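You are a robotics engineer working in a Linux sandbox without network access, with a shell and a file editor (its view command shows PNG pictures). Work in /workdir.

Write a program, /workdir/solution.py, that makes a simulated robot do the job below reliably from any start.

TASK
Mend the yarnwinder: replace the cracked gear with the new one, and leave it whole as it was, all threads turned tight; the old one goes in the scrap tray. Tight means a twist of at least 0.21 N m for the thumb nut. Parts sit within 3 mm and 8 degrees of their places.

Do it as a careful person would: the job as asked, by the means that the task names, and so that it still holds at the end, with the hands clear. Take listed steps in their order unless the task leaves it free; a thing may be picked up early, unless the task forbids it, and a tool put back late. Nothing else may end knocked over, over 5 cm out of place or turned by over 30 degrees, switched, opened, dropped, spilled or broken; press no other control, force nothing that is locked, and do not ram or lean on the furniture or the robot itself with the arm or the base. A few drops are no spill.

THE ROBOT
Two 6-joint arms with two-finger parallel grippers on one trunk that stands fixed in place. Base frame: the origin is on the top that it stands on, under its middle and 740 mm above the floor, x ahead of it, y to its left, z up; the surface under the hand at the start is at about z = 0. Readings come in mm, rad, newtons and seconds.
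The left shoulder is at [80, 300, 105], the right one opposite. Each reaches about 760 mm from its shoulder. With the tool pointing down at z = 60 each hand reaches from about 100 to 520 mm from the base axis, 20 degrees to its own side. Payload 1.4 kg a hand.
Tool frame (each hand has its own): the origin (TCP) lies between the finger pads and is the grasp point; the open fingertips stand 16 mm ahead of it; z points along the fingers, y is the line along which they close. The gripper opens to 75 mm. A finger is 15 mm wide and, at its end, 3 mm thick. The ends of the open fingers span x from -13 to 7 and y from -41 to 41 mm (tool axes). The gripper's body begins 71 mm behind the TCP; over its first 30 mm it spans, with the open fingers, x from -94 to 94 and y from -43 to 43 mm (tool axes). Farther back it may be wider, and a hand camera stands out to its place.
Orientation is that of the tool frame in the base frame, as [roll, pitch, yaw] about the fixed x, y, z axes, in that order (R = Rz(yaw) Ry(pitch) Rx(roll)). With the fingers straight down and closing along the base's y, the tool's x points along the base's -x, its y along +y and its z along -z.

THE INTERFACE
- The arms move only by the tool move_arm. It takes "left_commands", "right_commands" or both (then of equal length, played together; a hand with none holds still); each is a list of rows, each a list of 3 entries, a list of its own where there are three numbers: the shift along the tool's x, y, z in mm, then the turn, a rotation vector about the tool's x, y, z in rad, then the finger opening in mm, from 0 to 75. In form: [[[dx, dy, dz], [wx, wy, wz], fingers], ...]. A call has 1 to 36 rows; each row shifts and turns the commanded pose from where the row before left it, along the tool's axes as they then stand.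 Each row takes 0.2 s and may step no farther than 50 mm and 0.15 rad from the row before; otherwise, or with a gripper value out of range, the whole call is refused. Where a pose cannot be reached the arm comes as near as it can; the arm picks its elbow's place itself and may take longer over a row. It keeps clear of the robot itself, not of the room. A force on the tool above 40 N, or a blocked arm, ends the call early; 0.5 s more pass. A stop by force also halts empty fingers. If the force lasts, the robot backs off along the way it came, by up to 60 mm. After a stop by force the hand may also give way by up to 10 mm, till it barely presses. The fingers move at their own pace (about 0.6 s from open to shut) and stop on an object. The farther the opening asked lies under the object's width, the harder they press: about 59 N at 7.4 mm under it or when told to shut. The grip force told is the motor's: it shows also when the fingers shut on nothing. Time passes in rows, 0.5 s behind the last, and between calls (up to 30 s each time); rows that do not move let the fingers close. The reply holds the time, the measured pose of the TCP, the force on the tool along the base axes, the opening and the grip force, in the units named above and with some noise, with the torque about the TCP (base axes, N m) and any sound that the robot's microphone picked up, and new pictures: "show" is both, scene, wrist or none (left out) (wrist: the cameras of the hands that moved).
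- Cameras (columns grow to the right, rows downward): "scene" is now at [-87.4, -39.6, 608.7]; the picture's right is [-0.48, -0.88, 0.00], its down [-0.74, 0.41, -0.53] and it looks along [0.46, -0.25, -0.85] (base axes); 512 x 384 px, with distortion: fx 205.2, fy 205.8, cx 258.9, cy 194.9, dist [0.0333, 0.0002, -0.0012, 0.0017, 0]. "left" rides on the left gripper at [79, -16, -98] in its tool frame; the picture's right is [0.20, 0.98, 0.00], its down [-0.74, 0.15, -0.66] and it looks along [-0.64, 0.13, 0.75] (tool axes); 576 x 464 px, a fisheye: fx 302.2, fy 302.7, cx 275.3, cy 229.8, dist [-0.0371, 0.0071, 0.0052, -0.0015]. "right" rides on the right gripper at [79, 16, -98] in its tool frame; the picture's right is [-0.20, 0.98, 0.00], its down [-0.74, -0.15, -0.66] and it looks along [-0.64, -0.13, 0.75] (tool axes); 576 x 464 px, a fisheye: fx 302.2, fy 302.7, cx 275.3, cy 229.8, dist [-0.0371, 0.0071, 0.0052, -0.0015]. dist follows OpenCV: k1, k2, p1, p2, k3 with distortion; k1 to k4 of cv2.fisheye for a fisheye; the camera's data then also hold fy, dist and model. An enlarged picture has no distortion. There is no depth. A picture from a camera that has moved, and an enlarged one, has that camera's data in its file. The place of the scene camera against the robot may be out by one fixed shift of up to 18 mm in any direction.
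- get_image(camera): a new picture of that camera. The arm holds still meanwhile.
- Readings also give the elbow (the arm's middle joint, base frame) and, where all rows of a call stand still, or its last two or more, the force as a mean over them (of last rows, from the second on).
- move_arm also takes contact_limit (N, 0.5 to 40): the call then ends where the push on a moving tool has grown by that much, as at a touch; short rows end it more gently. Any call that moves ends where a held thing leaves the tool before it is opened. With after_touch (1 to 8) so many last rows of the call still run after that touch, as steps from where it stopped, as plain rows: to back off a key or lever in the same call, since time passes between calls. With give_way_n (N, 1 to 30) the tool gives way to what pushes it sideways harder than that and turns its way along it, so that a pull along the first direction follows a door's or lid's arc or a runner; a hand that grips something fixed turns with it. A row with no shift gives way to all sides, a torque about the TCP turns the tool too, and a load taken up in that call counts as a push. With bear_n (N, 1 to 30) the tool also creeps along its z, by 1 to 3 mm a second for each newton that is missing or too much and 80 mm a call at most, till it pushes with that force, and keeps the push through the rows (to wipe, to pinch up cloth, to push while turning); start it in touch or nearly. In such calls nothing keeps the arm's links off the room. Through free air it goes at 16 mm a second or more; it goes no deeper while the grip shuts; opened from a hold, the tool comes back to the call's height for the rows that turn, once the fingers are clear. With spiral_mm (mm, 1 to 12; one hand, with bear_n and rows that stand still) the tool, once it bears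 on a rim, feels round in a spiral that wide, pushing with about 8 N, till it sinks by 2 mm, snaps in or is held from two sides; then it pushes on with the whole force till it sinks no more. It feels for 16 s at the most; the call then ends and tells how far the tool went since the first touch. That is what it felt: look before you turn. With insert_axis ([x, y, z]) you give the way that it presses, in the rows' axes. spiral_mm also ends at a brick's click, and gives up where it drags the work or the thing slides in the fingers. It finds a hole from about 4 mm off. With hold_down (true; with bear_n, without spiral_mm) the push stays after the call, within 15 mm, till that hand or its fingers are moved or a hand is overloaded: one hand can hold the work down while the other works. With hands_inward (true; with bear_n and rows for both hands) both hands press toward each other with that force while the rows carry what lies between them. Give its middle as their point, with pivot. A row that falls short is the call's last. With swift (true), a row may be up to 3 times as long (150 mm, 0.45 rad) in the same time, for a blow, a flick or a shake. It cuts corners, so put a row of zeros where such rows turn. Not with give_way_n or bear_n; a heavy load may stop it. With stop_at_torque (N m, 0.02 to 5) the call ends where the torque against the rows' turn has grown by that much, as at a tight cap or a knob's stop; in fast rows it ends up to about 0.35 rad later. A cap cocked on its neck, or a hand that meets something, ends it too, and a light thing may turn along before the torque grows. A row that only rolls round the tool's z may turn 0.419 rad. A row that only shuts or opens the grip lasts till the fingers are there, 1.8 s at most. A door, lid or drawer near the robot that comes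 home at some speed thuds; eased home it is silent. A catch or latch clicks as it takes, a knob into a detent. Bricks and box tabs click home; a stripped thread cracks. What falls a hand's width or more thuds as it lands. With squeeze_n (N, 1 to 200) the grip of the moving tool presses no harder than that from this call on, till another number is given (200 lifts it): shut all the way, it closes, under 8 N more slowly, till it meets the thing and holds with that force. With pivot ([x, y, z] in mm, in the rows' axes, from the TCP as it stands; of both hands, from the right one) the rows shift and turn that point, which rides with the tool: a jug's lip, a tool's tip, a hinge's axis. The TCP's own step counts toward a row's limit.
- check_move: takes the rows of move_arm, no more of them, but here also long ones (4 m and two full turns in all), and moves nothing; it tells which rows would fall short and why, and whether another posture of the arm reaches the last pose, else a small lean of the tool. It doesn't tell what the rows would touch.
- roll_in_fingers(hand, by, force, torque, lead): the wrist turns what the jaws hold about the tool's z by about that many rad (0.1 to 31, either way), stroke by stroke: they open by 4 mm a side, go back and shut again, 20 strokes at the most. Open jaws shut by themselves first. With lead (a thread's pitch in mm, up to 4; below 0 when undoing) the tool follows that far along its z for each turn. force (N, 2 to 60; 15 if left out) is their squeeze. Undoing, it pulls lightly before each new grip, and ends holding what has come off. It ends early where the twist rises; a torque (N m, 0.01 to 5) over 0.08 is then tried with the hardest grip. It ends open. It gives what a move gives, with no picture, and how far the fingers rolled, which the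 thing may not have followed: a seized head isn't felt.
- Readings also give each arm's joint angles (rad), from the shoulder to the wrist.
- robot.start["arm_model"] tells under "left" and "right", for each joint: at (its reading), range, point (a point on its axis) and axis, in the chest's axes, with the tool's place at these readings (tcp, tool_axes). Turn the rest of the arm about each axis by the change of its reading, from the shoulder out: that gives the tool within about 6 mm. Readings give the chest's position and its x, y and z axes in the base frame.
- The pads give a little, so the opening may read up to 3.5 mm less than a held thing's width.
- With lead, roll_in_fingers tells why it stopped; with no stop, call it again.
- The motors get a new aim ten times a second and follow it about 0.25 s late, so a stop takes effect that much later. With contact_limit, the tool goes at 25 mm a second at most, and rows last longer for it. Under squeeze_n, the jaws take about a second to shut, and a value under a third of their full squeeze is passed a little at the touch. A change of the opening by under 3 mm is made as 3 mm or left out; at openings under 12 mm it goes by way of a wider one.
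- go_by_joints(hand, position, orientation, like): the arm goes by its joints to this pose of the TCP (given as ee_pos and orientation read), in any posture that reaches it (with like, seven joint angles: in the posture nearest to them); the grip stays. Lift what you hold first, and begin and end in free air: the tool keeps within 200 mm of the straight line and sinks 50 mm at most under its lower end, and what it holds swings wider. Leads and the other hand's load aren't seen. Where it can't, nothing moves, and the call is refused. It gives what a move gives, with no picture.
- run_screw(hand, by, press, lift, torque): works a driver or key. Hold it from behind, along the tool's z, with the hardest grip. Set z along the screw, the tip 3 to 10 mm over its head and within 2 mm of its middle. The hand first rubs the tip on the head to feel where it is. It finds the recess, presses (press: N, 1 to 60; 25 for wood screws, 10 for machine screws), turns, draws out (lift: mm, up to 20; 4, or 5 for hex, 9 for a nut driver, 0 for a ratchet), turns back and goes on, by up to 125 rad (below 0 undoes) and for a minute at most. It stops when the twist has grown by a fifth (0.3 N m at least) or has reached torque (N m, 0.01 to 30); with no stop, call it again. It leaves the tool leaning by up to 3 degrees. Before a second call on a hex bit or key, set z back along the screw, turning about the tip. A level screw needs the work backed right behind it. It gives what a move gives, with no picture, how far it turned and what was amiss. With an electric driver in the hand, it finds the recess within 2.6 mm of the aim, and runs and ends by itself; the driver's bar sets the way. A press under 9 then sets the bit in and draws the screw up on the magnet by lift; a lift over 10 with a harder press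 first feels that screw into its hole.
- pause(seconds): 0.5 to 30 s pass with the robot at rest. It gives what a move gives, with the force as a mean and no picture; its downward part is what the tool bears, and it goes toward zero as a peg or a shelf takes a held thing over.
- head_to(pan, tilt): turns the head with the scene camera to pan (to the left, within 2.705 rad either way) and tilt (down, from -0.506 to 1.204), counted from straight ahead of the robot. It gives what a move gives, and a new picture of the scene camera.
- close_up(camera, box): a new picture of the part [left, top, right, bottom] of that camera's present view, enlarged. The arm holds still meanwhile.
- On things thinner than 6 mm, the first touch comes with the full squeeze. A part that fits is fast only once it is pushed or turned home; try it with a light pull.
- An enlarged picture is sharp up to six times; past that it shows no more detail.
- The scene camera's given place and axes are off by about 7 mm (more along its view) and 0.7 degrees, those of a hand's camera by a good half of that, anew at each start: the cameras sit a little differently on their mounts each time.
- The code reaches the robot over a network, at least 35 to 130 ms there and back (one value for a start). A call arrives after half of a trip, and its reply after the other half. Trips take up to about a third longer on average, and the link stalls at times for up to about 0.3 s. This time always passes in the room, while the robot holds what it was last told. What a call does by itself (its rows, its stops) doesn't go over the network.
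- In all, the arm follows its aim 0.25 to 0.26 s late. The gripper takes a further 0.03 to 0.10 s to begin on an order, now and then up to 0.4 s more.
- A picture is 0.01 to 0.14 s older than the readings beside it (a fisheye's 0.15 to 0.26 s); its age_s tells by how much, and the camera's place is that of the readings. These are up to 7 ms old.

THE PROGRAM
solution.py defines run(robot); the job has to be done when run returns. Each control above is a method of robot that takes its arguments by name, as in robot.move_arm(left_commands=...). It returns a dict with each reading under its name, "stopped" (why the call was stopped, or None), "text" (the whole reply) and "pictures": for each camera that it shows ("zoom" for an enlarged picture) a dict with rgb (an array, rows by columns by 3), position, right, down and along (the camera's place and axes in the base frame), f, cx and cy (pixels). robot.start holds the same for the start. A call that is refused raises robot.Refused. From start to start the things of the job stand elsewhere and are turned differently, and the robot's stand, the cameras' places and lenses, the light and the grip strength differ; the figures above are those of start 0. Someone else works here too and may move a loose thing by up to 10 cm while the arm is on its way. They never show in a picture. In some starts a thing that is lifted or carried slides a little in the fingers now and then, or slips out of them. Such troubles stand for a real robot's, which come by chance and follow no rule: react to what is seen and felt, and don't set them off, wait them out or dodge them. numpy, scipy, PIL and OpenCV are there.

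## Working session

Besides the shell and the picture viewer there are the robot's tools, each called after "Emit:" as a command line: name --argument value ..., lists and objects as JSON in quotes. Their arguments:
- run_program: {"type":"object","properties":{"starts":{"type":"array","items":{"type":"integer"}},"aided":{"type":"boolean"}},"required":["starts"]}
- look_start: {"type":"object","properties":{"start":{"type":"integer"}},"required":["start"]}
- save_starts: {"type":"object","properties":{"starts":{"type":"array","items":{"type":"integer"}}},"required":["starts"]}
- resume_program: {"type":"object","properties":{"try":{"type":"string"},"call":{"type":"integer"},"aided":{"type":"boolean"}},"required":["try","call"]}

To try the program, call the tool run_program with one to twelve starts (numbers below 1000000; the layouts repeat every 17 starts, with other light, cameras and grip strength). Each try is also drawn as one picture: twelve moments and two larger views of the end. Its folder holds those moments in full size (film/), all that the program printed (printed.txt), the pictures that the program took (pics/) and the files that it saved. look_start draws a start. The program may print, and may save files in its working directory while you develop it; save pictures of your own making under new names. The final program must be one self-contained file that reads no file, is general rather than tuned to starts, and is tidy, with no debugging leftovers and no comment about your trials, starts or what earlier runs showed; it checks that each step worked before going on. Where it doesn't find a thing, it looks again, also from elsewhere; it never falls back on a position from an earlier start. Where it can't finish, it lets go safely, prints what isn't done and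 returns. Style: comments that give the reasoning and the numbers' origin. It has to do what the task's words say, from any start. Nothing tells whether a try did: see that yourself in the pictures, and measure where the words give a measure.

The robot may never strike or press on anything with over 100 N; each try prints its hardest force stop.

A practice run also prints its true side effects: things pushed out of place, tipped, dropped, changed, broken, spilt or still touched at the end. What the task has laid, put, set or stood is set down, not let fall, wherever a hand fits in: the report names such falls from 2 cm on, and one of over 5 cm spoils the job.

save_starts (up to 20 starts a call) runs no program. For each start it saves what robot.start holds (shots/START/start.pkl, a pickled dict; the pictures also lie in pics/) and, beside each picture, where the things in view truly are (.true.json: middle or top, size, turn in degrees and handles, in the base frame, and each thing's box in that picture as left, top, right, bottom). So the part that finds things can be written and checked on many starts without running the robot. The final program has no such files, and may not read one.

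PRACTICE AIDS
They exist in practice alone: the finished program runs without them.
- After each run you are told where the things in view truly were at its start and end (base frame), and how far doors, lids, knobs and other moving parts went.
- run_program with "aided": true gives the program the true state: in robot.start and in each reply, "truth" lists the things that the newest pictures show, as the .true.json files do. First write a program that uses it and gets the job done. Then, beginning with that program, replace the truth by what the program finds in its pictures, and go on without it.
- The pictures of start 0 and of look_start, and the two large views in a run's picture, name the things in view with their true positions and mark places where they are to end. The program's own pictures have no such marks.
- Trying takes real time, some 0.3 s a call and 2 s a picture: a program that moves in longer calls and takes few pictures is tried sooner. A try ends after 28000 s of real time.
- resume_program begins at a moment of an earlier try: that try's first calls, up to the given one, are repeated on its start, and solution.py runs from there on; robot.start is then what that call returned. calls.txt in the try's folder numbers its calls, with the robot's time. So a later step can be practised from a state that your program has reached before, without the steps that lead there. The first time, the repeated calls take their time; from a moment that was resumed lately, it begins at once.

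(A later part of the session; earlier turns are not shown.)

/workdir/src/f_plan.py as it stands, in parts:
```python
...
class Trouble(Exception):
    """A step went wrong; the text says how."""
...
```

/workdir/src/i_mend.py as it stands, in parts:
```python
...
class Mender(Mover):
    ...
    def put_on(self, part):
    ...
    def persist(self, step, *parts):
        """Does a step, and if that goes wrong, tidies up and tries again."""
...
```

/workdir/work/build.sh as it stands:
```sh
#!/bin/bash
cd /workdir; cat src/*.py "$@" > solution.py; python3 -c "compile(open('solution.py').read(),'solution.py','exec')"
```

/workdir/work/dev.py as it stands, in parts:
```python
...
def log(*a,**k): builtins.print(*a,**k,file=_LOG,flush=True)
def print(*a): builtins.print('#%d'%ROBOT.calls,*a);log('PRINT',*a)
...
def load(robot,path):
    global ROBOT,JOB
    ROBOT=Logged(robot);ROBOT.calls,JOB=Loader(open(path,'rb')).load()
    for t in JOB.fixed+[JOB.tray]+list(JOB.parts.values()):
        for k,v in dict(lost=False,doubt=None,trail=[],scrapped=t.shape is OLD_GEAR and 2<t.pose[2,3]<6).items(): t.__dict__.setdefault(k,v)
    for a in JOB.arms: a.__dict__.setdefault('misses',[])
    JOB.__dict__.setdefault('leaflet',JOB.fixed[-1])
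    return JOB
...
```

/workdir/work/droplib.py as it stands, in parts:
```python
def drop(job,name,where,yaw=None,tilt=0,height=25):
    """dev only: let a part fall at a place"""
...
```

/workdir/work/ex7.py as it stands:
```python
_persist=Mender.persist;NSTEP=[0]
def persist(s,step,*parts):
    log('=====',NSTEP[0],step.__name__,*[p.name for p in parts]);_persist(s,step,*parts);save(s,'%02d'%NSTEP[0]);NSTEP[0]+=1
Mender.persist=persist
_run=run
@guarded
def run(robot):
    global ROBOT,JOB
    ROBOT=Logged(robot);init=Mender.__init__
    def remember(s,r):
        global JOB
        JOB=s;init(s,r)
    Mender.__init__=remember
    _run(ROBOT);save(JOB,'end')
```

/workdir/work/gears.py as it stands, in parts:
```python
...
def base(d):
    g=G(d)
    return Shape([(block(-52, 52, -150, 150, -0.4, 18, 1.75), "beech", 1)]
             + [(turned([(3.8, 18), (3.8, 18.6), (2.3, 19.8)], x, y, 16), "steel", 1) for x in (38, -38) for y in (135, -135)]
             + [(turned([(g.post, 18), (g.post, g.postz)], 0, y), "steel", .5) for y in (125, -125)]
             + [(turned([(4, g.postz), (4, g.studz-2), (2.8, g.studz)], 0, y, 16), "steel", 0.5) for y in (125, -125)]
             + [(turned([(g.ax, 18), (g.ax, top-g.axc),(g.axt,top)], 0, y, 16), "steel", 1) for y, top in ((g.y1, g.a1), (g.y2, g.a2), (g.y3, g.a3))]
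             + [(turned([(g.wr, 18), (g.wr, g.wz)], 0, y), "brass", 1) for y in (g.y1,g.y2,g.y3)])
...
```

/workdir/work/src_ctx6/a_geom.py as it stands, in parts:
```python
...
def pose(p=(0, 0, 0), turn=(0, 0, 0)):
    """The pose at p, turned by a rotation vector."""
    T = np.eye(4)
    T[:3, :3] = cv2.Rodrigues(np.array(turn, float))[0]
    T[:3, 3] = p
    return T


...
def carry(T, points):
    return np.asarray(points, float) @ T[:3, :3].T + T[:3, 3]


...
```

```bash
cd /workdir; cat src/g_bench.py; cat src/e_arm.py
```

```text
# ---------------------------------------------------------------- what stands where

FULL_TURN = 2 * np.pi
LEANS = np.array([0, 10, 20, 30, 40]) * DEG
TOOTH = {NUT: FULL_TURN / 16, OLD_GEAR: FULL_TURN / 24, NEW_GEAR: FULL_TURN / 24, DOUBLE: FULL_TURN / 20}
HEAD_TURNS = [(-0.5, 1.0), (0.1, 1.0), (0.7, 1.0), (-1.1, 1.0), (0.0, 0.6)]


class Lost(Trouble):
    """A thing is not in the fingers, or not where it was."""

    def __init__(self, thing, text):
        super().__init__("the %s %s" % (thing.name, text))
        thing.lost = True


class Part(Thing):
    """A part of the winder. The fingertips take it `low` above its foot, across `width`. It meets the winder
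    when its foot is down at `entry`. A part that is not round belongs on its seat one way only."""

    def __init__(self, name, shape, seat, width, low, entry, squeeze=22):
        super().__init__(name, shape, seat)
        self.seat, self.width, self.low, self.entry = seat, width, low, entry
        self.squeeze, self.seated, self.scrapped, self.spot = squeeze, True, False, None
        self.trail = []  # poses that it has been carried through, which help to find the way back
        self.round = shape not in (BAR, CRANK)
        self.wide = width + (11 if shape is NUT else 16)  # the opening for taking it

    def grasp(self, yaw, lean=0.0):
        """The tool's pose in the part's frame. A leaning fingertip's corner hangs lower; coming from the side or
        from below, the fingertips have to reach past the part's middle."""
        height = self.low + 5.8 * abs(np.sin(lean)) + 9 * max(0, -np.cos(lean))
        return hand_pose((0, 0, height), yaw, lean) @ pose((2.5 * (self.shape is NUT), 0, 4 * (abs(np.sin(lean)) > 0.7)))

    def grasps(self, leans=LEANS):
        # The bar is taken across; turned by more than 30 degrees, a finger would come down on the crank's arm.
        yaws = {BAR: YAWS[9::18], CRANK: YAWS[np.abs(np.sin(YAWS)) < 0.51]}.get(self.shape, YAWS)
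        grasps = np.array([self.grasp(yaw, lean) for lean in leans for yaw in yaws])
        points = hand_skin(self.wide)
        return grasps[clearance(grasps, points[points[:, 2] < 5], [Thing("", self.shape, np.eye(4))]) > 3]

    def tumbles(self):
        """Ways to lie after a short fall, in sets that look alike; about the vertical they may be turned any way."""
        if self.shape is BAR:
            turns = [(0, 0), (6, 0), (-6, 0), (15, 0), (-15, 0), (0, 20), (0, -20), (0, 45), (0, -45), (0, 90)]
        elif self.round:
            turns = [(tilt, 0) for tilt in (0, 14, 28, 42, 90 if self.shape in (CAP, NUT) else 110)]
        else:
            turns = [(0, 0), (20, 0), (-20, 0), (0, 20), (0, -20), (0, 45), (0, -45), (0, -140)]
            turns += [(side * tilt, 0) for side in (1, -1) for tilt in (45, 80, 100)]
        rests = [pose(turn=np.array([*turn, 0]) * DEG) @ pose((0, 0, -self.shape.height / 2)) for turn in turns]
        # A small part on its side looks much the same from either end.
        return [[rest, upright(yaw=np.pi) @ rest][:1 + (turn == (90, 0))] for turn, rest in zip(turns, rests)]

    def alike(self, T):
        """The poses that are as good as T."""
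        return np.array([T @ upright(yaw=a * DEG) for a in range(0, 360, 30 if self.round else 360)])

    def fills(self, opening):
        return 0.6 * self.width < opening < self.width + 5

    def over_seat(self, T):
        return np.linalg.norm((T - self.seat)[:2, 3]) < 12 and tilt_of(T) < 20 * DEG

    def rise(self, T):
        """How far the part has to rise from T to be clear."""
        return max(5, self.entry + 9 - T[2, 3]) if self.over_seat(T) else np.clip(100 - T[2, 3], 15, 40)


class Bench:
    """Keeps track of all things. Its frame is the base frame, shifted so that the winder stands where the head's
    camera first shows it; every camera is then set right by the winder."""

    def __init__(self, robot):
        self.robot = robot
        self.arms = [Arm(robot, side) for side in ("right", "left")]
        self.fixed = [Thing("stand", STAND, np.eye(4))]
        self.parts, self.tray, self.leaflet = {}, None, None
        self.head_read, self.head_error = np.eye(4), np.eye(4)

    def lay_out(self, W):
        """Sets up the whole winder at W. The parts are listed in the order in which they come off."""
        self.base = Thing("winder", BASE, W)
        self.pinion = Thing("cone pinion", PINION, W @ upright(0, PINION_Y, 20))
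        self.fixed[1:] = [self.base, self.pinion]
        for name, shape, y, z, *handling in (
                ("yarn cone", CONE, PINION_Y, 70, 37, 25, 84),
                ("axle cap", CAP, GEAR_Y, 85, 22, 2.5, 94, 45),
                ("crank", CRANK, GEAR_Y, 70, 30, 2, 94),
                ("left nut", NUT, STUD_Y, 66.8, 29.5, 5, 86),
                ("right nut", NUT, -STUD_Y, 66.8, 29.5, 5, 86),
                ("bridge bar", BAR, 0, 56, 42, 2, 94, 30),
                ("double gear", DOUBLE, 0, 20, 19.6, 24, 72),
                ("cracked gear", OLD_GEAR, GEAR_Y, 20, 24, 28, 94)):
            self.parts[name] = Part(name, shape, W @ upright(0, y, z), *handling)

    def things(self, *but):
        """All that stands about."""
        but += tuple(arm.held for arm in self.arms)
        return [t for t in self.fixed + [self.tray] + list(self.parts.values()) if t and t not in but]

    def other(self, arm):
        return self.arms[arm is self.arms[0]]

    def loose(self):
        """What stands free on the table."""
        return [t for t in self.things(*self.fixed) if t.pose[2, 3] < 2 and not t.lost]

    def seated(self, *shapes):
        return [p for p in self.parts.values() if p.seated and p.shape in shapes]

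    # ------------------------------------------------------------ looking at things whose place is known

    def calibrate(self, arm):
        """Finds where the camera sits on the hand, from the fingers."""
        if not arm.calibrated:
            pictures, hand = [arm.picture(), arm.picture([150, 110, 400, 330])], arm.hand_shapes()
            fit = Fit(pictures, hand[:2], hand[2:], inv(arm.mount), spread(3.5, 0.2)).search().refine()
            if fit.quality > 0.6:
                arm.mount, arm.calibrated = arm.mount @ inv(fit.motion()), True
        return arm.calibrated

    def view(self, arm, things):
        """Things as (shape, pose in the frame of the hand's camera)."""
        if arm.held:
            arm.held.pose = arm.tool @ arm.hold
        camera = inv(arm.tool @ arm.mount)
        return [(t.shape, camera @ t.pose) for t in things]

    def cover(self, arm, but):
        """All that may hide something from the hand's camera."""
        things = [t for t in self.things() + [arm.held] if t and t not in but and t.shape is not STAND and not t.lost]
        return self.view(arm, things) + arm.hand_shapes()

    def pictures(self, arm, thing=None):
        """A picture from the hand, and an enlarged one of the thing."""
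        pictures = [arm.picture()]
        if thing:
            (shape, T), = self.view(arm, [thing])
            pictures.append(arm.picture(pictures[0].box_round(carry(T, shape.corners), 25, 70, 140)))
        return pictures

    def sight(self, arm, pictures):
        """Learns from the winder, if it shows, where the hand truly is."""
        tool, doubt = arm.tool, arm.drift.doubt(arm.q, arm.travel)
        if arm.held and arm.held.shape is BAR and arm.held.over_seat(tool @ arm.hold):
            return False  # the bar hides all but one edge, which would mislead
        group = [self.base] + (self.seated(BAR) if arm.drift.seen else self.seated(BAR, NUT, CONE, CAP))
        camera = inv(tool @ arm.mount)
        fit = Fit(pictures, self.view(arm, group), self.cover(arm, group), camera @ pose(tool[:3, 3]), 2 * doubt + spread(0.7, 0.2))
        fit.search().refine()
        if fit.quality < 0.6 or fit.length < 50 or fit.surprise() > 5:
            return False
        # The drift is told what the edges alone say; few edges leave some directions wide open.
        noise = np.linalg.inv(fit.information + np.linalg.inv(spread(300, 60)))
        error = gap(inv(fit.motion() @ camera) @ inv(arm.mount), arm.read)
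        arm.drift.add(arm.q, arm.travel, error - (noise @ fit.pull - fit.step), noise)
        return True

    def locate(self, arm, pictures, thing, doubt):
        """Fits a thing's pose to the pictures; doubt is about its foot, in its own axes or, held, in the tool's."""
        group = self.view(arm, [thing])
        about = arm.tool @ pose((0, 0, 10)) if arm.held is thing else thing.pose
        if thing.shape in TOOTH:
            axis = about[:3, :3].T @ thing.pose[:3, 2]
            lever = np.r_[np.cross(axis, about[:3, :3].T @ (about - thing.pose)[:3, 3]), axis]
            doubt = doubt + np.outer(lever, lever) * (TOOTH[thing.shape] / 3) ** 2
        fit = Fit(pictures, group, self.cover(arm, [thing]), inv(arm.tool @ arm.mount) @ about, doubt).search().refine()
        found = fit.quality > thing.shape.plain and fit.length > 12
        if found:
            thing.pose = about @ pose(fit.step[:3], fit.step[3:]) @ inv(about) @ thing.pose
            thing.doubt = np.linalg.inv(fit.information + np.linalg.inv(doubt))
            if arm.held is thing:
                arm.hold = inv(arm.tool) @ thing.pose
        return found

    def look(self, arm, thing=None, doubt=None, close=False):
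        """Whether the hand's camera shows the thing, or with none given the winder."""
        pictures = self.pictures(arm, thing if close else None)
        sighted = self.sight(arm, pictures)
        return self.locate(arm, pictures, thing, doubt) if thing else sighted

    def check_hold(self, arm):
        part = arm.held
        if part and ("left the tool" in arm.reply["text"] or not part.fills(arm.width)):
            part.pose, arm.held = arm.tool @ arm.hold, None
            raise Lost(part, "slipped out of the fingers")

    def look_at_held(self, arm, close=True):
        """Whether the part shows in the fingers. It can only have slid along them or tipped between them."""
        self.check_hold(arm)
        pictures, hold = self.pictures(arm, arm.held if close else None), arm.hold
        self.sight(arm, pictures)
        if self.locate(arm, pictures, arm.held, spread((1, 0.7, 1), (1, 2, 1.5))):
            return True
        for tip in (0, 30, -30, 60, -60, 90, -90):
            arm.hold = pose((0, 0, 10), (0, tip * DEG, 0)) @ pose((0, 0, -10)) @ hold
            if self.locate(arm, pictures, arm.held, spread((4, 1, 5), (2, 14, 4))):
                return True
        arm.hold = hold
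        return False

    def need_held(self, arm):
        if not self.look_at_held(arm):
            raise Trouble("the %s does not show in the fingers as it should" % arm.held.name)

    # ------------------------------------------------------------ searching with the cameras where they are

    def steadfast(self):
        """What cannot have been moved, as (shape, pose)."""
        return [(t.shape, t.pose) for t in self.things(*self.loose()) if t.shape is not STAND and not t.lost]

    def head_eye(self):
        picture = snap(self.robot, "scene")
        if Arm.length(picture.read, self.head_read) > 2:
            # The head has turned, and its error with it.
            group = [self.base] + self.seated(BAR, CONE)
            eye = Eye(self.robot, "scene", picture, picture.read @ self.head_error, [])
            quality, W = eye.fit(relative(group, self.base.pose), self.base.pose, spread(10, 0.8),
                                 relative(self.things(*group), self.base.pose))
            if quality > 0.6:
                self.head_error = inv(picture.read) @ self.base.pose @ inv(W) @ eye.camera
            self.head_read = picture.read
        hiding = self.steadfast() + [arm.limbs() for arm in self.arms] + [(STAND, np.eye(4))]
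        hiding += [(arm.held.shape, arm.tool @ arm.hold) for arm in self.arms if arm.held]
        return Eye(self.robot, "scene", picture, picture.read @ self.head_error, hiding)

    def hand_eye(self, arm):
        picture = arm.picture()
        self.sight(arm, [picture])
        camera = arm.tool @ arm.mount
        hiding = [(shape, camera @ T) for shape, T in arm.hand_shapes() + self.view(arm, [arm.held] if arm.held else [])]
        hiding += self.steadfast() + [self.other(arm).limbs(), (STAND, np.eye(4))]
        return Eye(self.robot, arm.side, picture, camera, hiding)

    def spot_thing(self, eye, thing, reach=np.inf, flat=True):
        """Looks for a thing within reach of where it was: flat on the free table, or else lying anyhow on anything."""
        points = TABLE[np.linalg.norm((TABLE - thing.pose[:3, 3])[:, :2], axis=1) < reach]
        points = thinned(points, 14 if thing.shape in (TRAY, BAR) else 7)
        # Neither a fall nor a shove turns the long bar far.
        yaws = yaw_of(thing.pose) + np.array(range(-30, 31, 6) if thing.shape is BAR else range(0, 360, 15 if flat else 30)) * DEG
        if flat:
            points = points[clearance(standing(points), np.array([2 * UP]), self.things(thing)) > 6]
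            # The tray is nearly square, so it is tried both ways.
            rests = [np.eye(4), upright(yaw=90 * DEG)] if thing.shape is TRAY else [np.eye(4)]
            guesses = [(rests, standing(points, yaws[:{TRAY: 6, BAR: None, CRANK: None}.get(thing.shape, 1)]))]
        else:
            below = [(t.shape, t.pose) for t in self.things(thing) if t.shape not in (STAND, LEAFLET) and not t.lost]
            guesses = [(rests, lowered(standing(points, yaws), carry(rests[0], thing.shape.skin), below))
                       for rests in thing.tumbles()]
        T = eye.find(thing.shape, guesses, [(t.shape, t.pose) for t in self.loose() if t is not thing], flat)
        if T is not None:
            thing.pose = T
        return T is not None

    def review(self, eye):
        """Whether a loose thing has been moved; that may be by up to 100 mm. What is hidden is taken to have stayed."""
        moved = False
        for thing in self.loose():
            before = thing.pose
            if not eye.shows_in_place(thing) and self.spot_thing(eye, thing, 125):
                if np.linalg.norm((thing.pose - before)[:2, 3]) > 15:
                    moved = True
                else:
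                    thing.pose = before
        return moved

    def find_winder(self):
        self.lay_out(np.eye(4))
        group = [self.base] + self.seated(BAR, NUT, CONE, CAP, CRANK)
        for turn in [None] + HEAD_TURNS:
            if turn:
                self.robot.head_to(pan=turn[0], tilt=turn[1])
            picture = snap(self.robot, "scene")
            eye = Eye(self.robot, "scene", picture, picture.read, [])
            W = eye.find_winder(relative(group, np.eye(4)), relative(self.things(*group), np.eye(4)))
            if W is not None:
                self.lay_out(level(W))
                self.head_read, self.head_error = picture.read, inv(picture.read) @ level(W) @ inv(W) @ picture.read
                return
        self.parts.clear()
        raise Trouble("the yarnwinder is nowhere to be seen")

    def find_leaflet(self):
        if not self.leaflet and (T := self.head_eye().find_leaflet()) is not None:
            self.leaflet = Thing("leaflet", LEAFLET, T)
            self.fixed.append(self.leaflet)
        return bool(self.leaflet)


def relative(things, T):
    """Things as (shape, pose in the frame T); the robot's stand is left out, as the head's camera sits on it."""
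    return [(t.shape, inv(T) @ t.pose) for t in things if t.shape is not STAND]


# ---------------------------------------------------------------- one arm

class Chain:
    """An arm's kinematics from robot.start["arm_model"], for many postures at once."""

    def __init__(self, start, side):
        model = start["arm_model"][side]
        chest = pose(start["chest position"])
        chest[:3, :3] = np.array(start["chest axes"]).T
        self.real = np.flatnonzero(np.linalg.norm(model["axis"], axis=1) > 0.5)
        self.zero, self.range = np.array(model["at"])[self.real], np.array(model["range"])[self.real]
        self.point = carry(chest, np.array(model["point"])[self.real])
        self.axis = unit(np.array(model["axis"])[self.real] @ chest[:3, :3].T)
        self.tool = pose(model["tcp"])
        self.tool[:3, :3] = Rotation.from_matrix(np.array(model["tool_axes"]).T).as_matrix()
        self.tool = chest @ self.tool

    def forward(self, q):
        """Tool poses, their Jacobians, and the pose of each link relative to the start."""
        T = np.tile(np.eye(4), (len(q), 1, 1))
        links, axes, points = [], [], []
        for i, (axis, point) in enumerate(zip(self.axis, self.point)):
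            axes.append(T[:, :3, :3] @ axis)
            points.append(T[:, :3, :3] @ point + T[:, :3, 3])
            K, angle = np.cross(np.eye(3), axis), (q[:, i] - self.zero[i])[:, None, None]
            joint = np.tile(np.eye(4), (len(q), 1, 1))
            joint[:, :3, :3] += np.sin(angle) * K + (1 - np.cos(angle)) * (K @ K)
            joint[:, :3, 3] = point - joint[:, :3, :3] @ point
            T = T @ joint
            links.append(T)
        T = T @ self.tool
        axes, points = np.stack(axes, 1), np.stack(points, 1)
        J = np.concatenate([np.cross(axes, T[:, None, :3, 3] - points), axes], 2)
        return T, J.transpose(0, 2, 1), links

    def solve(self, goals):
        """Joint angles for tool poses, and how far (rad) each posture is from its nearest joint limit."""
        goals = np.asarray(goals).reshape(-1, 4, 4)
        q = np.tile(self.zero, (len(goals), 1))
        wrist = goals[:, :3] @ inv(self.tool) @ np.r_[self.point[5], 1] - self.point[0]
        swing = np.arctan2(wrist[:, 1], wrist[:, 0])
        q[:, 0] = swing * self.axis[0, 2]
        q[:, 5] = wrap(hand_yaw(goals) - swing) * np.sign(self.axis[5, 2])
        lever = np.array([1, 1, 1, 200, 200, 200.0])
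        for _ in range(14):
            T, J, _ = self.forward(q)
            turn = Rotation.from_matrix(goals[:, :3, :3] @ T[:, :3, :3].transpose(0, 2, 1)).as_rotvec()
            error, J = np.c_[goals[:, :3, 3] - T[:, :3, 3], turn] * lever, J * lever[:, None]
            if np.abs(error).max() < 0.05:
                break
            Jt = J.transpose(0, 2, 1)
            step = np.linalg.solve(Jt @ J + 50 * np.eye(6), Jt @ error[..., None])[..., 0]
            q += step / np.maximum(1, np.abs(step).max(1, keepdims=True) / 0.5)
        room = np.minimum(q - self.range[:, 0], self.range[:, 1] - q)
        # The arm is stretched straight at an elbow reading of 0.25 or so, and is of no use near there.
        room[:, 2] -= 0.4
        return q, np.where(np.abs(error).max(1) < 0.5, room.min(1), -1.0)


class Drift:
    """Learns where the tool truly is, against its reading, from sightings of the winder.

    The error is a Gaussian process over the joint angles: fixed errors of the arm's foot, links and
    joint zeros, a part that bends smoothly with the posture, and play, which fades as the arm travels.
    """

    def __init__(self, chain):
        self.chain = chain
        self.seen, self.errors, self.noise, self.gram = [], [], [], np.zeros((0, 0))

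    def _describe(self, q, travel):
        (T,), (J,), links = self.chain.forward(q[None])

        def rigid(link, point, shift, turn):
            R, arm = link[:3, :3], T[:3, 3] - carry(link, point)
            columns = np.block([[R, np.cross(R.T, arm).T], [np.zeros((3, 3)), R]])
            return columns * np.r_[np.ones(3) * shift, np.ones(3) * turn * DEG]

        # The foot's share includes the error of the winder's place as the scene camera gave it.
        fixed = [rigid(np.eye(4), self.chain.point[0], (14, 14, 3), (0.7, 0.7, 1.0)), J * 2 * DEG]
        fixed += [rigid(link[0], point, 1.0, 0.3) for link, point in zip(links, self.chain.point)]
        return q, travel, np.hstack(fixed), J * DEG

    @staticmethod
    def _kernel(many, one):
        q, travel, fixed, J = (np.array(column) for column in zip(*many))
        apart = (q - one[0]) ** 2
        bend = 1.5 ** 2 * np.exp(-0.5 * apart / 1.2 ** 2) + 0.5 ** 2 * np.exp(-0.5 * apart.sum(1, keepdims=True) / 0.8 ** 2)
        fade = np.exp(-np.abs(travel - one[1]) / 80)[:, None]
        K = fixed @ one[2].T + (J * (bend + 0.08 ** 2 * fade)[:, None]) @ one[3].T
        return (K + fade[..., None] * spread(0.2, 0.05)).reshape(-1, 6)

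    def add(self, q, travel, error, noise):
        one = self._describe(q, travel)
        self.seen.append(one)
        self.errors.append(error)
        column = self._kernel(self.seen, one)
        column[-6:] += noise
        self.gram = np.block([[self.gram, column[:-6]], [column.T]])
        self.factor = cho_factor(self.gram)
        self.weights = cho_solve(self.factor, np.concatenate(self.errors))

    def error(self, q, travel):
        if not self.seen:
            return np.zeros(6)
        return self._kernel(self.seen, self._describe(q, travel)).T @ self.weights

    def doubt(self, q, travel):
        one = self._describe(q, travel)
        own = self._kernel([one], one)
        if not self.seen:
            return own
        k = self._kernel(self.seen, one)
        return own - k.T @ cho_solve(self.factor, k)


def eased(rows):
    """Shares of a way that would take so many rows at full speed, starting and ending gently."""
    count = max(1, int(np.ceil(rows)) + 2 * (rows > 0.5))
    speed = np.minimum(1, np.minimum(np.arange(count) + 0.7, count - 0.5 - np.arange(count)) / 2)
    return np.cumsum(speed) / speed.sum()


class Arm:
    """Moves one hand in true coordinates. The robot does not tell its commanded pose, so that is tracked."""

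    def __init__(self, robot, side):
        self.robot, self.side = robot, side
        self.chain = Chain(robot.start, side)
        self.drift = Drift(self.chain)
        self.travel, self.read = 0.0, None
        self.take(robot.start)
        self.command, self.opening = self.read.copy(), 75.0
        self.parked = self.calibrated = False
        self.held, self.hold = None, None  # the part in the fingers, and its pose in the tool frame
        self.misses = []  # tool poses in which the fingers have failed to get hold of a part
        self.mount = inv(self.read) @ Picture(robot.start["pictures"][side]).read

    def take(self, reply):
        """Keeps the readings of a reply."""
        self.reply = reply
        read = pose(reply[self.side + "_ee_pos"])
        read[:3, :3] = Rotation.from_euler("xyz", reply[self.side + "_orientation"]).as_matrix()
        if self.read is not None:
            self.travel += self.length(read, self.read)
        self.read = read
        self.q = np.array(reply[self.side + "_joint angles"])[self.chain.real]
        self.width = reply[self.side + "_width"]
        self.force = np.array(reply.get(self.side + "_mean force", reply[self.side + "_ft_force"]))
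        self.moment = np.array(reply[self.side + "_moment"])

    @staticmethod
    def length(A, B):
        """A distance between poses that counts a turn at a lever of 100 mm."""
        return np.linalg.norm(gap(A, B) * [1, 1, 1, 100, 100, 100])

    def bearing(self, point):
        """The direction of a point from the arm's foot."""
        return np.arctan2(*(point - self.chain.point[0])[1::-1])

    @property
    def tool(self):
        """Where the tool truly is."""
        return nudged(self.read, self.drift.error(self.q, self.travel))

    def reading_for(self, T):
        """What the arm would read with its tool truly at T."""
        read, travel = T, self.travel + self.length(T, self.tool)
        for _ in range(2):
            read = nudged(T, -self.drift.error(self.chain.solve(read)[0][0], travel))
        return read

    def send(self, commands, rest=2, **options):
        """Plays commanded poses (or a new opening) one a row, then still rows. False if the arm was stopped."""
        commands = list(commands) + [None] * rest
        for i in range(0, len(commands), 36):
            rows, command = [], self.command
            for T in commands[i:i + 36]:
                step = np.eye(4)
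                if np.ndim(T):
                    step, command = inv(command) @ T, pose(T[:3, 3], rotvec(T))
                elif T is not None:
                    self.opening = T
                rows.append([step[:3, 3].tolist(), rotvec(step).tolist(), float(self.opening)])
            self.take(self.robot.move_arm(**{self.side + "_commands": rows}, **options))
            self.command = command
            if self.reply["stopped"] or "out of reach" in self.reply["text"]:
                self.command = self.read.copy()
                return False
        return True

    def glide(self, commands, pace=30.0, **options):
        """Runs to each commanded pose at `pace` mm a row, easing in and out so that no corner is cut."""
        rows = []
        for start, end in zip([self.command] + commands, commands):
            step = gap(end, start)
            # A row may turn by 0.15 rad; 0.11 leaves room for the easing.
            rows += [nudged(start, step * share)
                     for share in eased(max(np.linalg.norm(step[:3]) / pace, np.linalg.norm(step[3:]) / 0.11))]
        return self.send(rows, **options)

    def go(self, poses, pace=30.0, **options):
        """Moves the tool through true poses in free air."""
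        done = self.glide([self.reading_for(T) for T in poses], pace, **options)
        # What is left between command and reading is friction, which changes, and sag, which stays.
        self.command = nudged(self.command, 0.6 * gap(self.read, self.command))
        return done

    def offset(self, step):
        """The command for a true step from here; what friction or a touch holds back stays as it is."""
        goal = self.reading_for(nudged(self.tool, np.r_[step, np.zeros(6 - len(step))]))
        return nudged(self.command, gap(goal, self.reading_for(self.tool)))

    def shift(self, step, pace=10.0, **options):
        return self.glide([self.offset(step)], pace, **options)

    def settle(self, T, within=0.6, tries=4):
        """Corrects the command until the tool lies at T; friction leaves it 1 to 2 mm off at first."""
        for _ in range(tries):
            error = gap(T, self.tool)
            there = np.linalg.norm(error * [1, 1, 0.4, 0, 0, 0]) < within and np.linalg.norm(error[3:]) < 0.8 * DEG
            # Friction alone never holds the hand 3 mm above its command: then it stands on something.
            if there or (self.read - self.command)[2, 3] > 3:
                return
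            if not self.shift(error * [0.8, 0.8, 0.8, 0.5, 0.5, 0.5], rest=1):
                return

    def bear(self, force, commands=(), rest=2, **options):
        """Presses straight down with a force while the commands play."""
        self.send(commands, rest, bear_n=force, insert_axis=(-self.tool[2, :3]).tolist(), **options)
        self.command = self.read.copy()

    def grip(self, opening, **options):
        """A stop on force halts the fingers too, so they are asked again."""
        return any(self.send([opening], rest=2, **options) for _ in range(3))

    def picture(self, box=None):
        return snap(self.robot, self.side, box)

    def limbs(self):
        """The whole arm, rather too thick, as (shape, pose): this is what it may hide from the head's camera."""
        links, tool = self.chain.forward(self.q[None])[2], self.tool
        joints = [carry(link[0], point) + (tool - self.read)[:3, 3] for link, point in zip(links, self.chain.point)]
        ends = [joints[0] * (1, 1, 0), *joints[1:5], carry(tool, (-44, 0, -90))]
        ball = turned([(30, -52), (60, 0), (30, 52)], sides=8)
        pieces = [np.vstack([a + ball, b + ball]) for a, b in zip(ends, ends[1:])]
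        pieces += [carry(tool, block(-75, 15, -55, 55, -100, 18)), carry(tool, block(0, 110, -40, 40, -135, -80))]
        return Shape([(piece, "finger", 0) for piece in pieces]), np.eye(4)

    def hand_shapes(self):
        """The fingers and the palm in the hand camera's frame."""
        T = inv(self.mount)
        return [(FINGERS[s], T @ pose((0, s * self.width / 2, 0))) for s in (1, -1)] + [(PALM, T)]


def snap(robot, camera, box=None):
    if box is None:
        return Picture(robot.get_image(camera=camera)["pictures"][camera])
    return Picture(robot.close_up(camera=camera, box=[int(v) for v in box])["pictures"]["zoom"])


def hand_yaw(T):
    return np.arctan2(-T[..., 0, 1], T[..., 1, 1])


def hand_pose(point, yaw, pitch=0.0):
    """The tool pose with the middle of the fingertips at point, leaning its fingers forward by pitch."""
    return upright(*point, yaw) @ pose(turn=(0, np.pi - pitch, 0)) @ pose((-1, 0, -15.2))
```

```bash
cd /workdir; work/build.sh work/dev.py work/ex7.py; ls runs | tail -30
```

```text
017_start10
017_start12
017_start16
018_start0
018_start12
018_start5
018_start8
019_start0
019_start10
019_start11
019_start12
019_start15
019_start3
019_start5
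019_start8
020_start15
021_start15
022_start15
023_start17
023_start18
023_start19
023_start21
023_start23
023_start24
023_start26
023_start27
023_start28
023_start29
023_start30
023_start33
```

```bash
cd /workdir; ls runs/023_start18 | grep -v fit_ | tr '\n' ' '; grep -n "PRINT\|=====\|FOUND\|LOST" runs/023_start18/log.txt | tail -30 | cut -c1-220; sed -n 418,424p runs/023_start18/calls.txt | cut -c1-200
```

```text
calls.txt ck_00.pkl ck_01.pkl ck_02.pkl ck_03.pkl ck_04.pkl ck_05.pkl ck_06.pkl ck_07.pkl ck_08.pkl ck_09.pkl ck_10.pkl ck_end.pkl ck_t252.pkl ck_t404.pkl ck_t421.pkl ck_t423.pkl ck_t425.pkl ck_t427.pkl ck_t429.pkl film film.png log.txt pics printed.txt solution.py 1:===== 0 survey
104:===== 1 take_off yarn cone
129:===== 2 take_off axle cap
155:===== 3 take_off crank
182:===== 4 take_off left nut
216:===== 5 take_off right nut
240:PRINT Setback: the right nut slipped out of the fingers.
242:   LOST right nut at [ 186. -467.   39.]
262:   FOUND right nut [ 172.1 -419.7   -3.5] est-true [ -92.3 -160.4 -100. ] yaw 154.4/130 tilt 7.1/2
264:===== 6 take_off bridge bar
288:===== 7 take_off double gear
316:===== 8 scrap cracked gear
343:===== 9 put_on new gear
373:===== 10 put_on double gear
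407:===== 11 put_on bridge bar
422:PRINT Setback: the bridge bar slipped out of the fingers.
424:   LOST bridge bar at [ 205. -119.   91.]
443:   FOUND bridge bar [ 179. -115.    0.] est-true [-84.3  18.5 -56.5] yaw 1.9/0 tilt 0.0/0
444:PRINT Setback: no hand can take the bridge bar to a free place.
447:PRINT Setback: no hand can take the bridge bar to a free place.
450:PRINT Setback: no hand can take the bridge bar to a free place.
453:PRINT Setback: no hand can take the bridge bar to a free place.
456:PRINT Setback: no hand can take the bridge bar to a free place.
459:PRINT Setback: no hand can take the bridge bar to a free place.
460:PRINT Giving up, as a step has failed seven times. Not done: put on the bridge bar; put on the right nut; put on the left nut; put on the crank; put on the axle cap; put on the yarn cone; turn the crank to where it p
418 712.1 s move_arm
419 712.2 s get_image
420 712.2 s close_up
421 712.5 s get_image
422 714.3 s move_arm
423 714.3 s get_image
424 716.1 s move_arm
```

```bash
cd /workdir; sed -n 407,446p runs/023_start18/log.txt | cut -c1-200; cat > work/ex9.py <<'E'
KEEP=2
@guarded
def run(robot):
    job=load(robot,'/workdir/runs/023_start18/ck_t421.pkl')
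    steps=job.steps();k=[i for i,s in enumerate(steps) if s[0]=='put on the bridge bar'][0]
    first=[True]
    def again(part):
        if first: first.pop();raise Trouble('resumed')
        job.put_on(part)
    job.persist(again,steps[k][2])
    log('DONE')
E
work/build.sh work/dev.py work/ex9.py
```

```text
===== 11 put_on bridge bar
   travel     #394 t682 r [ 162.5 -118.7   56.9] yaw 89 lean 1 r-c [-0.8  0.5 -0.1  0.3  0.2 -0.1] F [-1. -3. -2.] Mz -0.02 w 74.8
      fit182 BASE q0.99 len133 [ 0.3 -0.5 -0.   0.1  0.   0.1]
      fit183 BAR q0.96 len278 [ 0.5 -0.1 -0.7 -0.1 -0.1 -0. ]
      #395 bridge bar at [ 165.  -121.1   -0.7] est-true [-98.3  12.4 -57.2] yaw -0.6/0 tilt 0.2/0
      fit184 BASE q1.00 len136 [ 0.4  0.7 -0.4  0.1  0.1 -0.1]
      fit185 BAR q0.93 len477 [ 0.2 -0.9  0.3 -0.2 -0.  -0.1]
      #398 bridge bar at [ 165.1 -122.    -0.4] est-true [-98.2  11.5 -56.9] yaw -0.7/0 tilt 0.4/0
   reach_for  #399 t686 r [ 165.1 -121.2   17.5] yaw 90 lean 1 r-c [-0.  -0.1  0.3 -0.1  0.   0.2] F [-0.  0.  2.] Mz 0.01 w 57.9
   close_on   #400 t688 r [ 164.9 -121.8   16.9] yaw 90 lean 1 r-c [-0.2 -0.7 -0.3 -0.1  0.   0.2] F [1. 2. 2.] Mz -0.01 w 41.9
      fit186 BASE q0.92 len187 [ 0.5  0.2 -0.1 -0.1 -0.  -0.1]
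      fit187 BAR q0.88 len371 [ 0.2 -0.1 -0.9 -0.2  0.1 -0.1]
      #403 bridge bar at [ 165.2 -120.4   40.4] est-true [-98.1  13.  -16.1] yaw -0.3/0 tilt 0.2/0
   lift       #403 t691 r [ 165.1 -120.1   56.7] yaw 90 lean 0 r-c [ 0.5  1.2 -2.6  0.  -0.1  0.4] F [ 0. -1. -3.] Mz 0.02 w 41.9
      [404 move_arm] stopped in row 4 (right hand): the held thing left the tool; the commanded pose is now the measured one
PRINT Setback: the bridge bar slipped out of the fingers.
   TROUBLE    #404 t694 r [ 205.  -118.8  107.4] yaw 95 lean 0 r-c [0. 0. 0. 0. 0. 0.] F [-3. -3. -2.] Mz -0.03 w 8.5
   LOST bridge bar at [ 205. -119.   91.]
== checkpoint t404 call 404 t 693.8
   travel     #407 t702 r [ 156.6 -165.8  159.6] yaw 51 lean 10 r-c [-0.2  0.7  0.4  0.2 -0.1  0.1] F [1. 2. 2.] Mz 0.08 w 74.8
      fit188 BASE q0.91 len328 [ 0.6 -1.   0.9  0.   0.1 -0.4]
      fit189 BAR q0.90 len764 [-0.3 -2.1  0.6  0.  -0.1  3.5]
      fit190 BAR q0.91 len776 [ 0.6 11.8 -6.3  0.4 19.8 -2.6]
      fit191 BAR q0.90 len764 [ 14.4  10.7 -14.3   5.9   0.   -2.6]
      fit192 BAR q0.89 len754 [ 13.4  -3.2  -6.3  -0.5 -19.8  -2.5]
      fit193 BAR q0.67 len541 [  8.6  21.2 -26.7  11.9   7.8   1.1]
      fit194 BAR q0.89 len754 [ 14.4  10.8 -14.2  -6.1   0.4  -2.6]
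      #414 spot bridge bar by right: True [ 179.6 -114.2    0.5] est-true [-83.7  19.3 -56. ] yaw 2.0/0 tilt 0.2/0
   travel     #415 t707 r [ 175.7 -182.3  145.1] yaw 91 lean 10 r-c [ 0.6 -0.   0.2 -0.  -0.1 -0.3] F [-0.  1.  1.] Mz -0.05 w 74.8
      fit195 BASE q0.92 len575 [1.  0.7 0.9 0.4 0.3 0.1]
      fit196 BAR q0.81 len662 [-0.1 -0.9 -1.1  0.1 -0.6  0.1]
      #417 bridge bar at [ 179.6 -115.1   -0.6] est-true [-83.7  18.4 -57.1] yaw 2.1/0 tilt 0.8/0
   travel     #418 t712 r [ 112.2 -134.8  141.8] yaw 23 lean 10 r-c [-0.8 -0.1 -0.7 -0.   0.2  0.3] F [ 1. -2. -2.] Mz 0.04 w 74.8
      fit197 BASE q0.84 len424 [ 0.4 -0.3  1.  -0.1 -0.1 -0.1]
      fit198 BAR q0.82 len715 [-0.6  0.1  0.3 -0.2  1.3 -0.2]
      #420 bridge bar at [ 179.  -115.    -0.3] est-true [-84.2  18.5 -56.8] yaw 1.9/0 tilt 0.5/0
   FOUND bridge bar [ 179. -115.    0.] est-true [-84.3  18.5 -56.5] yaw 1.9/0 tilt 0.0/0
PRINT Setback: no hand can take the bridge bar to a free place.
   TROUBLE    #421 t712 r [ 111.9 -134.2  140.9] yaw 23 lean 9 r-c [-0.8 -0.1 -0.7 -0.   0.2  0.3] F [ 1. -2. -2.] Mz 0.04 w 74.8
== checkpoint t421 call 421 t 712.1
```

Emit:
resume_program --try "023_start18" --call 421 --aided true

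```text
start 18: the program ran to its end; ended at 833 s after 77 calls; force stops 0; side effects: none; picture: runs/024_start18/film.png
truly, at the start (base frame, mm): new gear middle [86.0, 111.0, 32.0], turned 82.0 degrees; double gear middle [270.0, -130.0, 38.0], turned -90.0 degrees; bridge bar middle [270.0, -130.0, 62.0], turned -90.0 degrees; crank middle [253.0, -78.0, 91.0], turned -90.0 degrees; yarn cone middle [270.0, -175.0, 112.0], turned -90.0 degrees; thumb nut middle [270.0, -5.0, 74.0], turned -90.0 degrees; thumb nut middle [270.0, -255.0, 74.0], turned -90.0 degrees; axle cap middle [270.0, -78.0, 93.0], turned -90.0 degrees; cracked gear middle [270.0, -78.0, 52.0], turned -90.0 degrees; scrap top [310.0, -500.0, 4.0], turned -90.0 degrees; scrap tray middle [310.0, -500.0, 14.0], turned -90.0 degrees; leaflet middle [474.0, -44.0, 133.0], turned -89.0 degrees
truly, at the end (base frame, mm): 
#422 Setback: resumed.
#431 Setback: the bridge bar had to be drawn into the open.
#454 Setback: the bridge bar cannot be brought to its place as it is held.
```

```bash
cd /workdir; cat runs/024_start18/log.txt | cut -c1-200 | grep -v "fit[0-9]" | head -120
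```

```text
PRINT Setback: resumed.
   TROUBLE    #422 t0 r [ 111.9 -134.2  140.9] yaw 23 lean 9 r-c [-0.8 -0.1 -0.7 -0.   0.2  0.3] F [ 1. -2. -2.] Mz 0.04 w 74.8
== checkpoint t422 call 422 t 0
   travel     #424 t718 r [ 197.7 -466.8  156.4] yaw -50 lean 10 r-c [-1.1  0.1  0.5  0.1  0.   0.1] F [-1.  2. -2.] Mz 0.05 w 74.8
   travel     #425 t725 l [ 171.  -111.1   61.7] yaw -80 lean 10 r-c [-0.4  1.1  0.2  0.1 -0.1  0.1] F [-1.  3.  1.] Mz 0.07 w 75.0
      #426 bridge bar at [ 179.4 -115.7   -1. ]
   touch      #429 t734 l [ 170.8 -114.3   28.4] yaw -80 lean 10 r-c [0. 0. 0. 0. 0. 0.] F [-1.  5. -2.] Mz 0.06 w 0.0
   bear       #430 t738 l [ 163.1 -103.5   27.1] yaw -81 lean 16 r-c [0. 0. 0. 0. 0. 0.] F [ 4. -7.  9.] Mz -0.04 w 0.0
PRINT Setback: the bridge bar had to be drawn into the open.
   TROUBLE    #431 t740 l [155.1 -85.3  58.3] yaw -81 lean 11 r-c [-3.2  7.3 -4.   2.1  0.9  0. ] F [ 0.  1. -2.] Mz -0.06 w 0.0
   LOST bridge bar at [159. -81.  -1.]
== checkpoint t431 call 431 t 740.1
   travel     #434 t750 l [194.8 468.8 164.5] yaw 50 lean 10 r-c [-2.2  0.5  3.8  0.4  0.4 -0.1] F [-1. -2. -3.] Mz -0.05 w 12.0
   travel     #435 t756 r [ 124.  -143.4  159.3] yaw 65 lean 10 r-c [-0.3 -1.4  0.3 -0.2  0.  -0.3] F [-0. -2. -3.] Mz -0.05 w 74.8
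      #437 spot bridge bar by right: True [ 169.8 -100.1    0. ]
   travel     #438 t760 r [ 169.7 -167.4  144.7] yaw 96 lean 10 r-c [ 0.2  0.4  0.3  0.  -0.1 -0. ] F [-0.  1.  2.] Mz -0.04 w 74.8
      #440 bridge bar at [ 170.2 -100.4   -0.5]
   travel     #441 t765 r [ 105.7 -122.8  143.7] yaw 27 lean 10 r-c [-0.3  0.6  0.1  0.3  0.2  0.3] F [ 1.  0. -1.] Mz 0.07 w 74.8
      #443 bridge bar at [170.3 -99.8  -0.2]
   FOUND bridge bar [170.3 -99.8   0. ]
   travel     #445 t769 r [ 169.7 -103.2   59.5] yaw 91 lean 10 r-c [-0.3 -0.7  0.6 -0.2 -0.1 -0.3] F [-1.  1.  2.] Mz -0.02 w 74.8
      #446 bridge bar at [170.1 -99.7  -0.4]
      #449 bridge bar at [ 169.9 -100.8    0.5]
   reach_for  #450 t773 r [ 170.3 -102.    19.1] yaw 92 lean 10 r-c [ 0.1  0.1  0.1  0.1 -0.1 -0. ] F [-1. -0.  2.] Mz -0.01 w 57.9
   close_on   #451 t775 r [ 169.5 -102.1   18.1] yaw 92 lean 10 r-c [-0.7  0.  -0.8 -0.2  0.2  0.3] F [-1. -2.  2.] Mz -0.05 w 41.9
      #454 bridge bar at [170.7 -99.9  41.6]
   lift       #454 t778 r [ 170.6 -101.    58.8] yaw 92 lean 10 r-c [ 0.6  1.5 -1.5 -0.  -0.   0.5] F [-0. -0. -4.] Mz -0.04 w 41.9
PRINT Setback: the bridge bar cannot be brought to its place as it is held.
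   TROUBLE    #454 t778 r [ 170.6 -101.    58.8] yaw 92 lean 10 r-c [ 0.6  1.5 -1.5 -0.  -0.   0.5] F [-0. -0. -4.] Mz -0.04 w 41.9
== checkpoint t454 call 454 t 778.4
      #457 bridge bar at [ 170.8 -100.4   82.3]
   lift       #457 t782 r [ 170.7 -101.6   99.7] yaw 92 lean 10 r-c [ 0.9  1.  -2.7 -0.   0.   0.5] F [ 0.  0. -3.] Mz -0.03 w 41.9
   travel     #458 t785 r [150.7  96.6  57. ] yaw 91 lean 11 r-c [-0.5  0.7 -0.1  0.3  0.1  0.5] F [-1. -6. -2.] Mz 0.03 w 41.9
      #461 bridge bar at [152.3  97.7  38. ]
   touch      #463 t791 r [150.   93.6  18.7] yaw 91 lean 10 r-c [0. 0. 0. 0. 0. 0.] F [ 0. -4. -0.] Mz 0.09 w 41.9
         above seat -54.9
      #466 bridge bar at [151.1  95.4   0.8]
   travel     #470 t801 r [150.6  96.4  60.2] yaw 90 lean 1 r-c [-0.2 -0.   1.2  0.2  0.1 -0.1] F [-1. -7. -2.] Mz 0.02 w 74.8
      #471 bridge bar at [150.5  94.8   1.4]
      #474 bridge bar at [151.3  95.7   1. ]
   reach_for  #475 t805 r [150.8  96.5  19.7] yaw 90 lean 0 r-c [-0.2 -0.1  0.6 -0.1 -0.  -0.1] F [-0. -1.  2.] Mz -0.02 w 56.9
   close_on   #476 t807 r [151.3  96.4  19.6] yaw 90 lean 0 r-c [ 0.3 -0.2  0.5 -0.1 -0.  -0.2] F [-1. -5.  1.] Mz 0.04 w 41.9
      #479 bridge bar at [151.3  97.7  37. ]
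   lift       #479 t810 r [151.1  98.8  56.1] yaw 90 lean 0 r-c [ 1.3  1.6 -4.1 -0.1 -0.2 -0.1] F [ 0. -0. -3.] Mz 0.02 w 41.9
   travel     #480 t814 r [ 263.1 -132.4  121.4] yaw 89 lean 0 r-c [-0.  -0.1 -0.6 -0.   0.  -0.1] F [3. 4. 1.] Mz -0.04 w 41.9
   travel     #481 t816 r [ 203.8 -132.   123.7] yaw 90 lean 1 r-c [ 0.3  0.1 -0.5 -0.1  0.1  0.2] F [2. 2. 0.] Mz 0.04 w 41.9
   travel     #483 t818 r [ 262.5 -131.9  125.1] yaw 89 lean 1 r-c [-0.2  0.1  0.   0.2 -0.1 -0.2] F [-3. -2. -3.] Mz -0.04 w 41.9
      #485 bridge bar at [ 262.8 -133.1  106.1]
      #489 bridge bar at [ 263.  -133.1   99.7]
   aim        #491 t823 r [ 262.7 -131.9  116.1] yaw 90 lean 1 r-c [-1.3  0.2  0.6  0.4  0.1 -0.3] F [-1. -2.  1.] Mz -0.06 w 41.9
   touch      #492 t826 r [ 262.9 -132.7   73.9] yaw 90 lean 1 r-c [0. 0. 0. 0. 0. 0.] F [-3. -4. -1.] Mz 0.03 w 41.9
         above seat -1.0
   bear       #493 t828 r [ 263.1 -133.    73.1] yaw 90 lean 1 r-c [0. 0. 0. 0. 0. 0.] F [-3. -2.  6.] Mz -0.06 w 41.9
         above seat -1.8
      #498 bridge bar at [ 262.9 -133.1   55.6]
DONE
```

View /workdir/runs/024_start18/film.png

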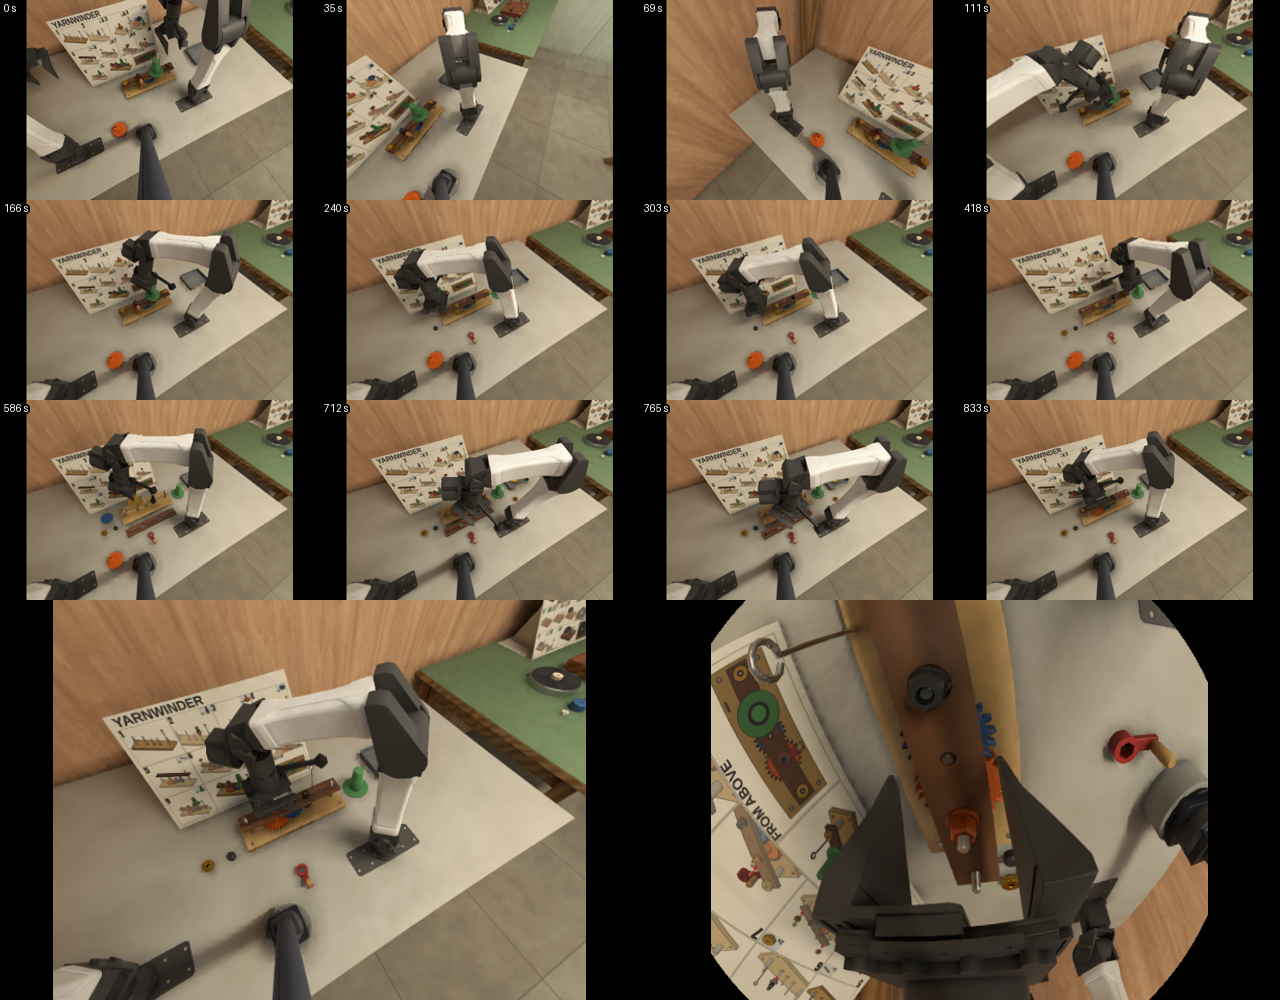

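```bash
cd /workdir; cat > work/ex8.py <<'E'
KEEP=2
@guarded
def run(robot):
    job=load(robot,'/workdir/runs/019_start15/ck_07.pkl');P=job.parts;W=job.base.pose
    at=lambda x,y:carry(W,(x,y,0))[:2]
    drop(job,'axle cap',P['axle cap'].pose[:2,3],tilt=62,height=5)
    drop(job,'crank',P['crank'].pose[:2,3],tilt=55,height=10)
    drop(job,'yarn cone',at(-75,-130),height=20)
    drop(job,'bridge bar',at(-62,-10),yaw=0,height=25)
E
work/build.sh work/dev.py work/droplib.py work/ex8.py; sed -n 242,246p runs/019_start15/calls.txt; python3 - <<'E'
import re
print([l for l in open('/workdir/runs/019_start15/log.txt') if 'checkpoint' in l][:10])
E
```

```text
242 511.0 s move_arm
243 513.0 s move_arm
244 513.1 s get_image
245 513.4 s get_image
246 514.3 s close_up
['== checkpoint 00 call 38 t 58.7\n', '== checkpoint 01 call 58 t 91.5\n', '== checkpoint 02 call 79 t 119.6\n', '== checkpoint 03 call 101 t 148.9\n', '== checkpoint 04 call 150 t 291.4\n', '== checkpoint 05 call 197 t 430.2\n', '== checkpoint 06 call 221 t 470.9\n', '== checkpoint 07 call 244 t 513.0\n', '== checkpoint 08 call 265 t 546.3\n', '== checkpoint 09 call 302 t 591.2\n']
```

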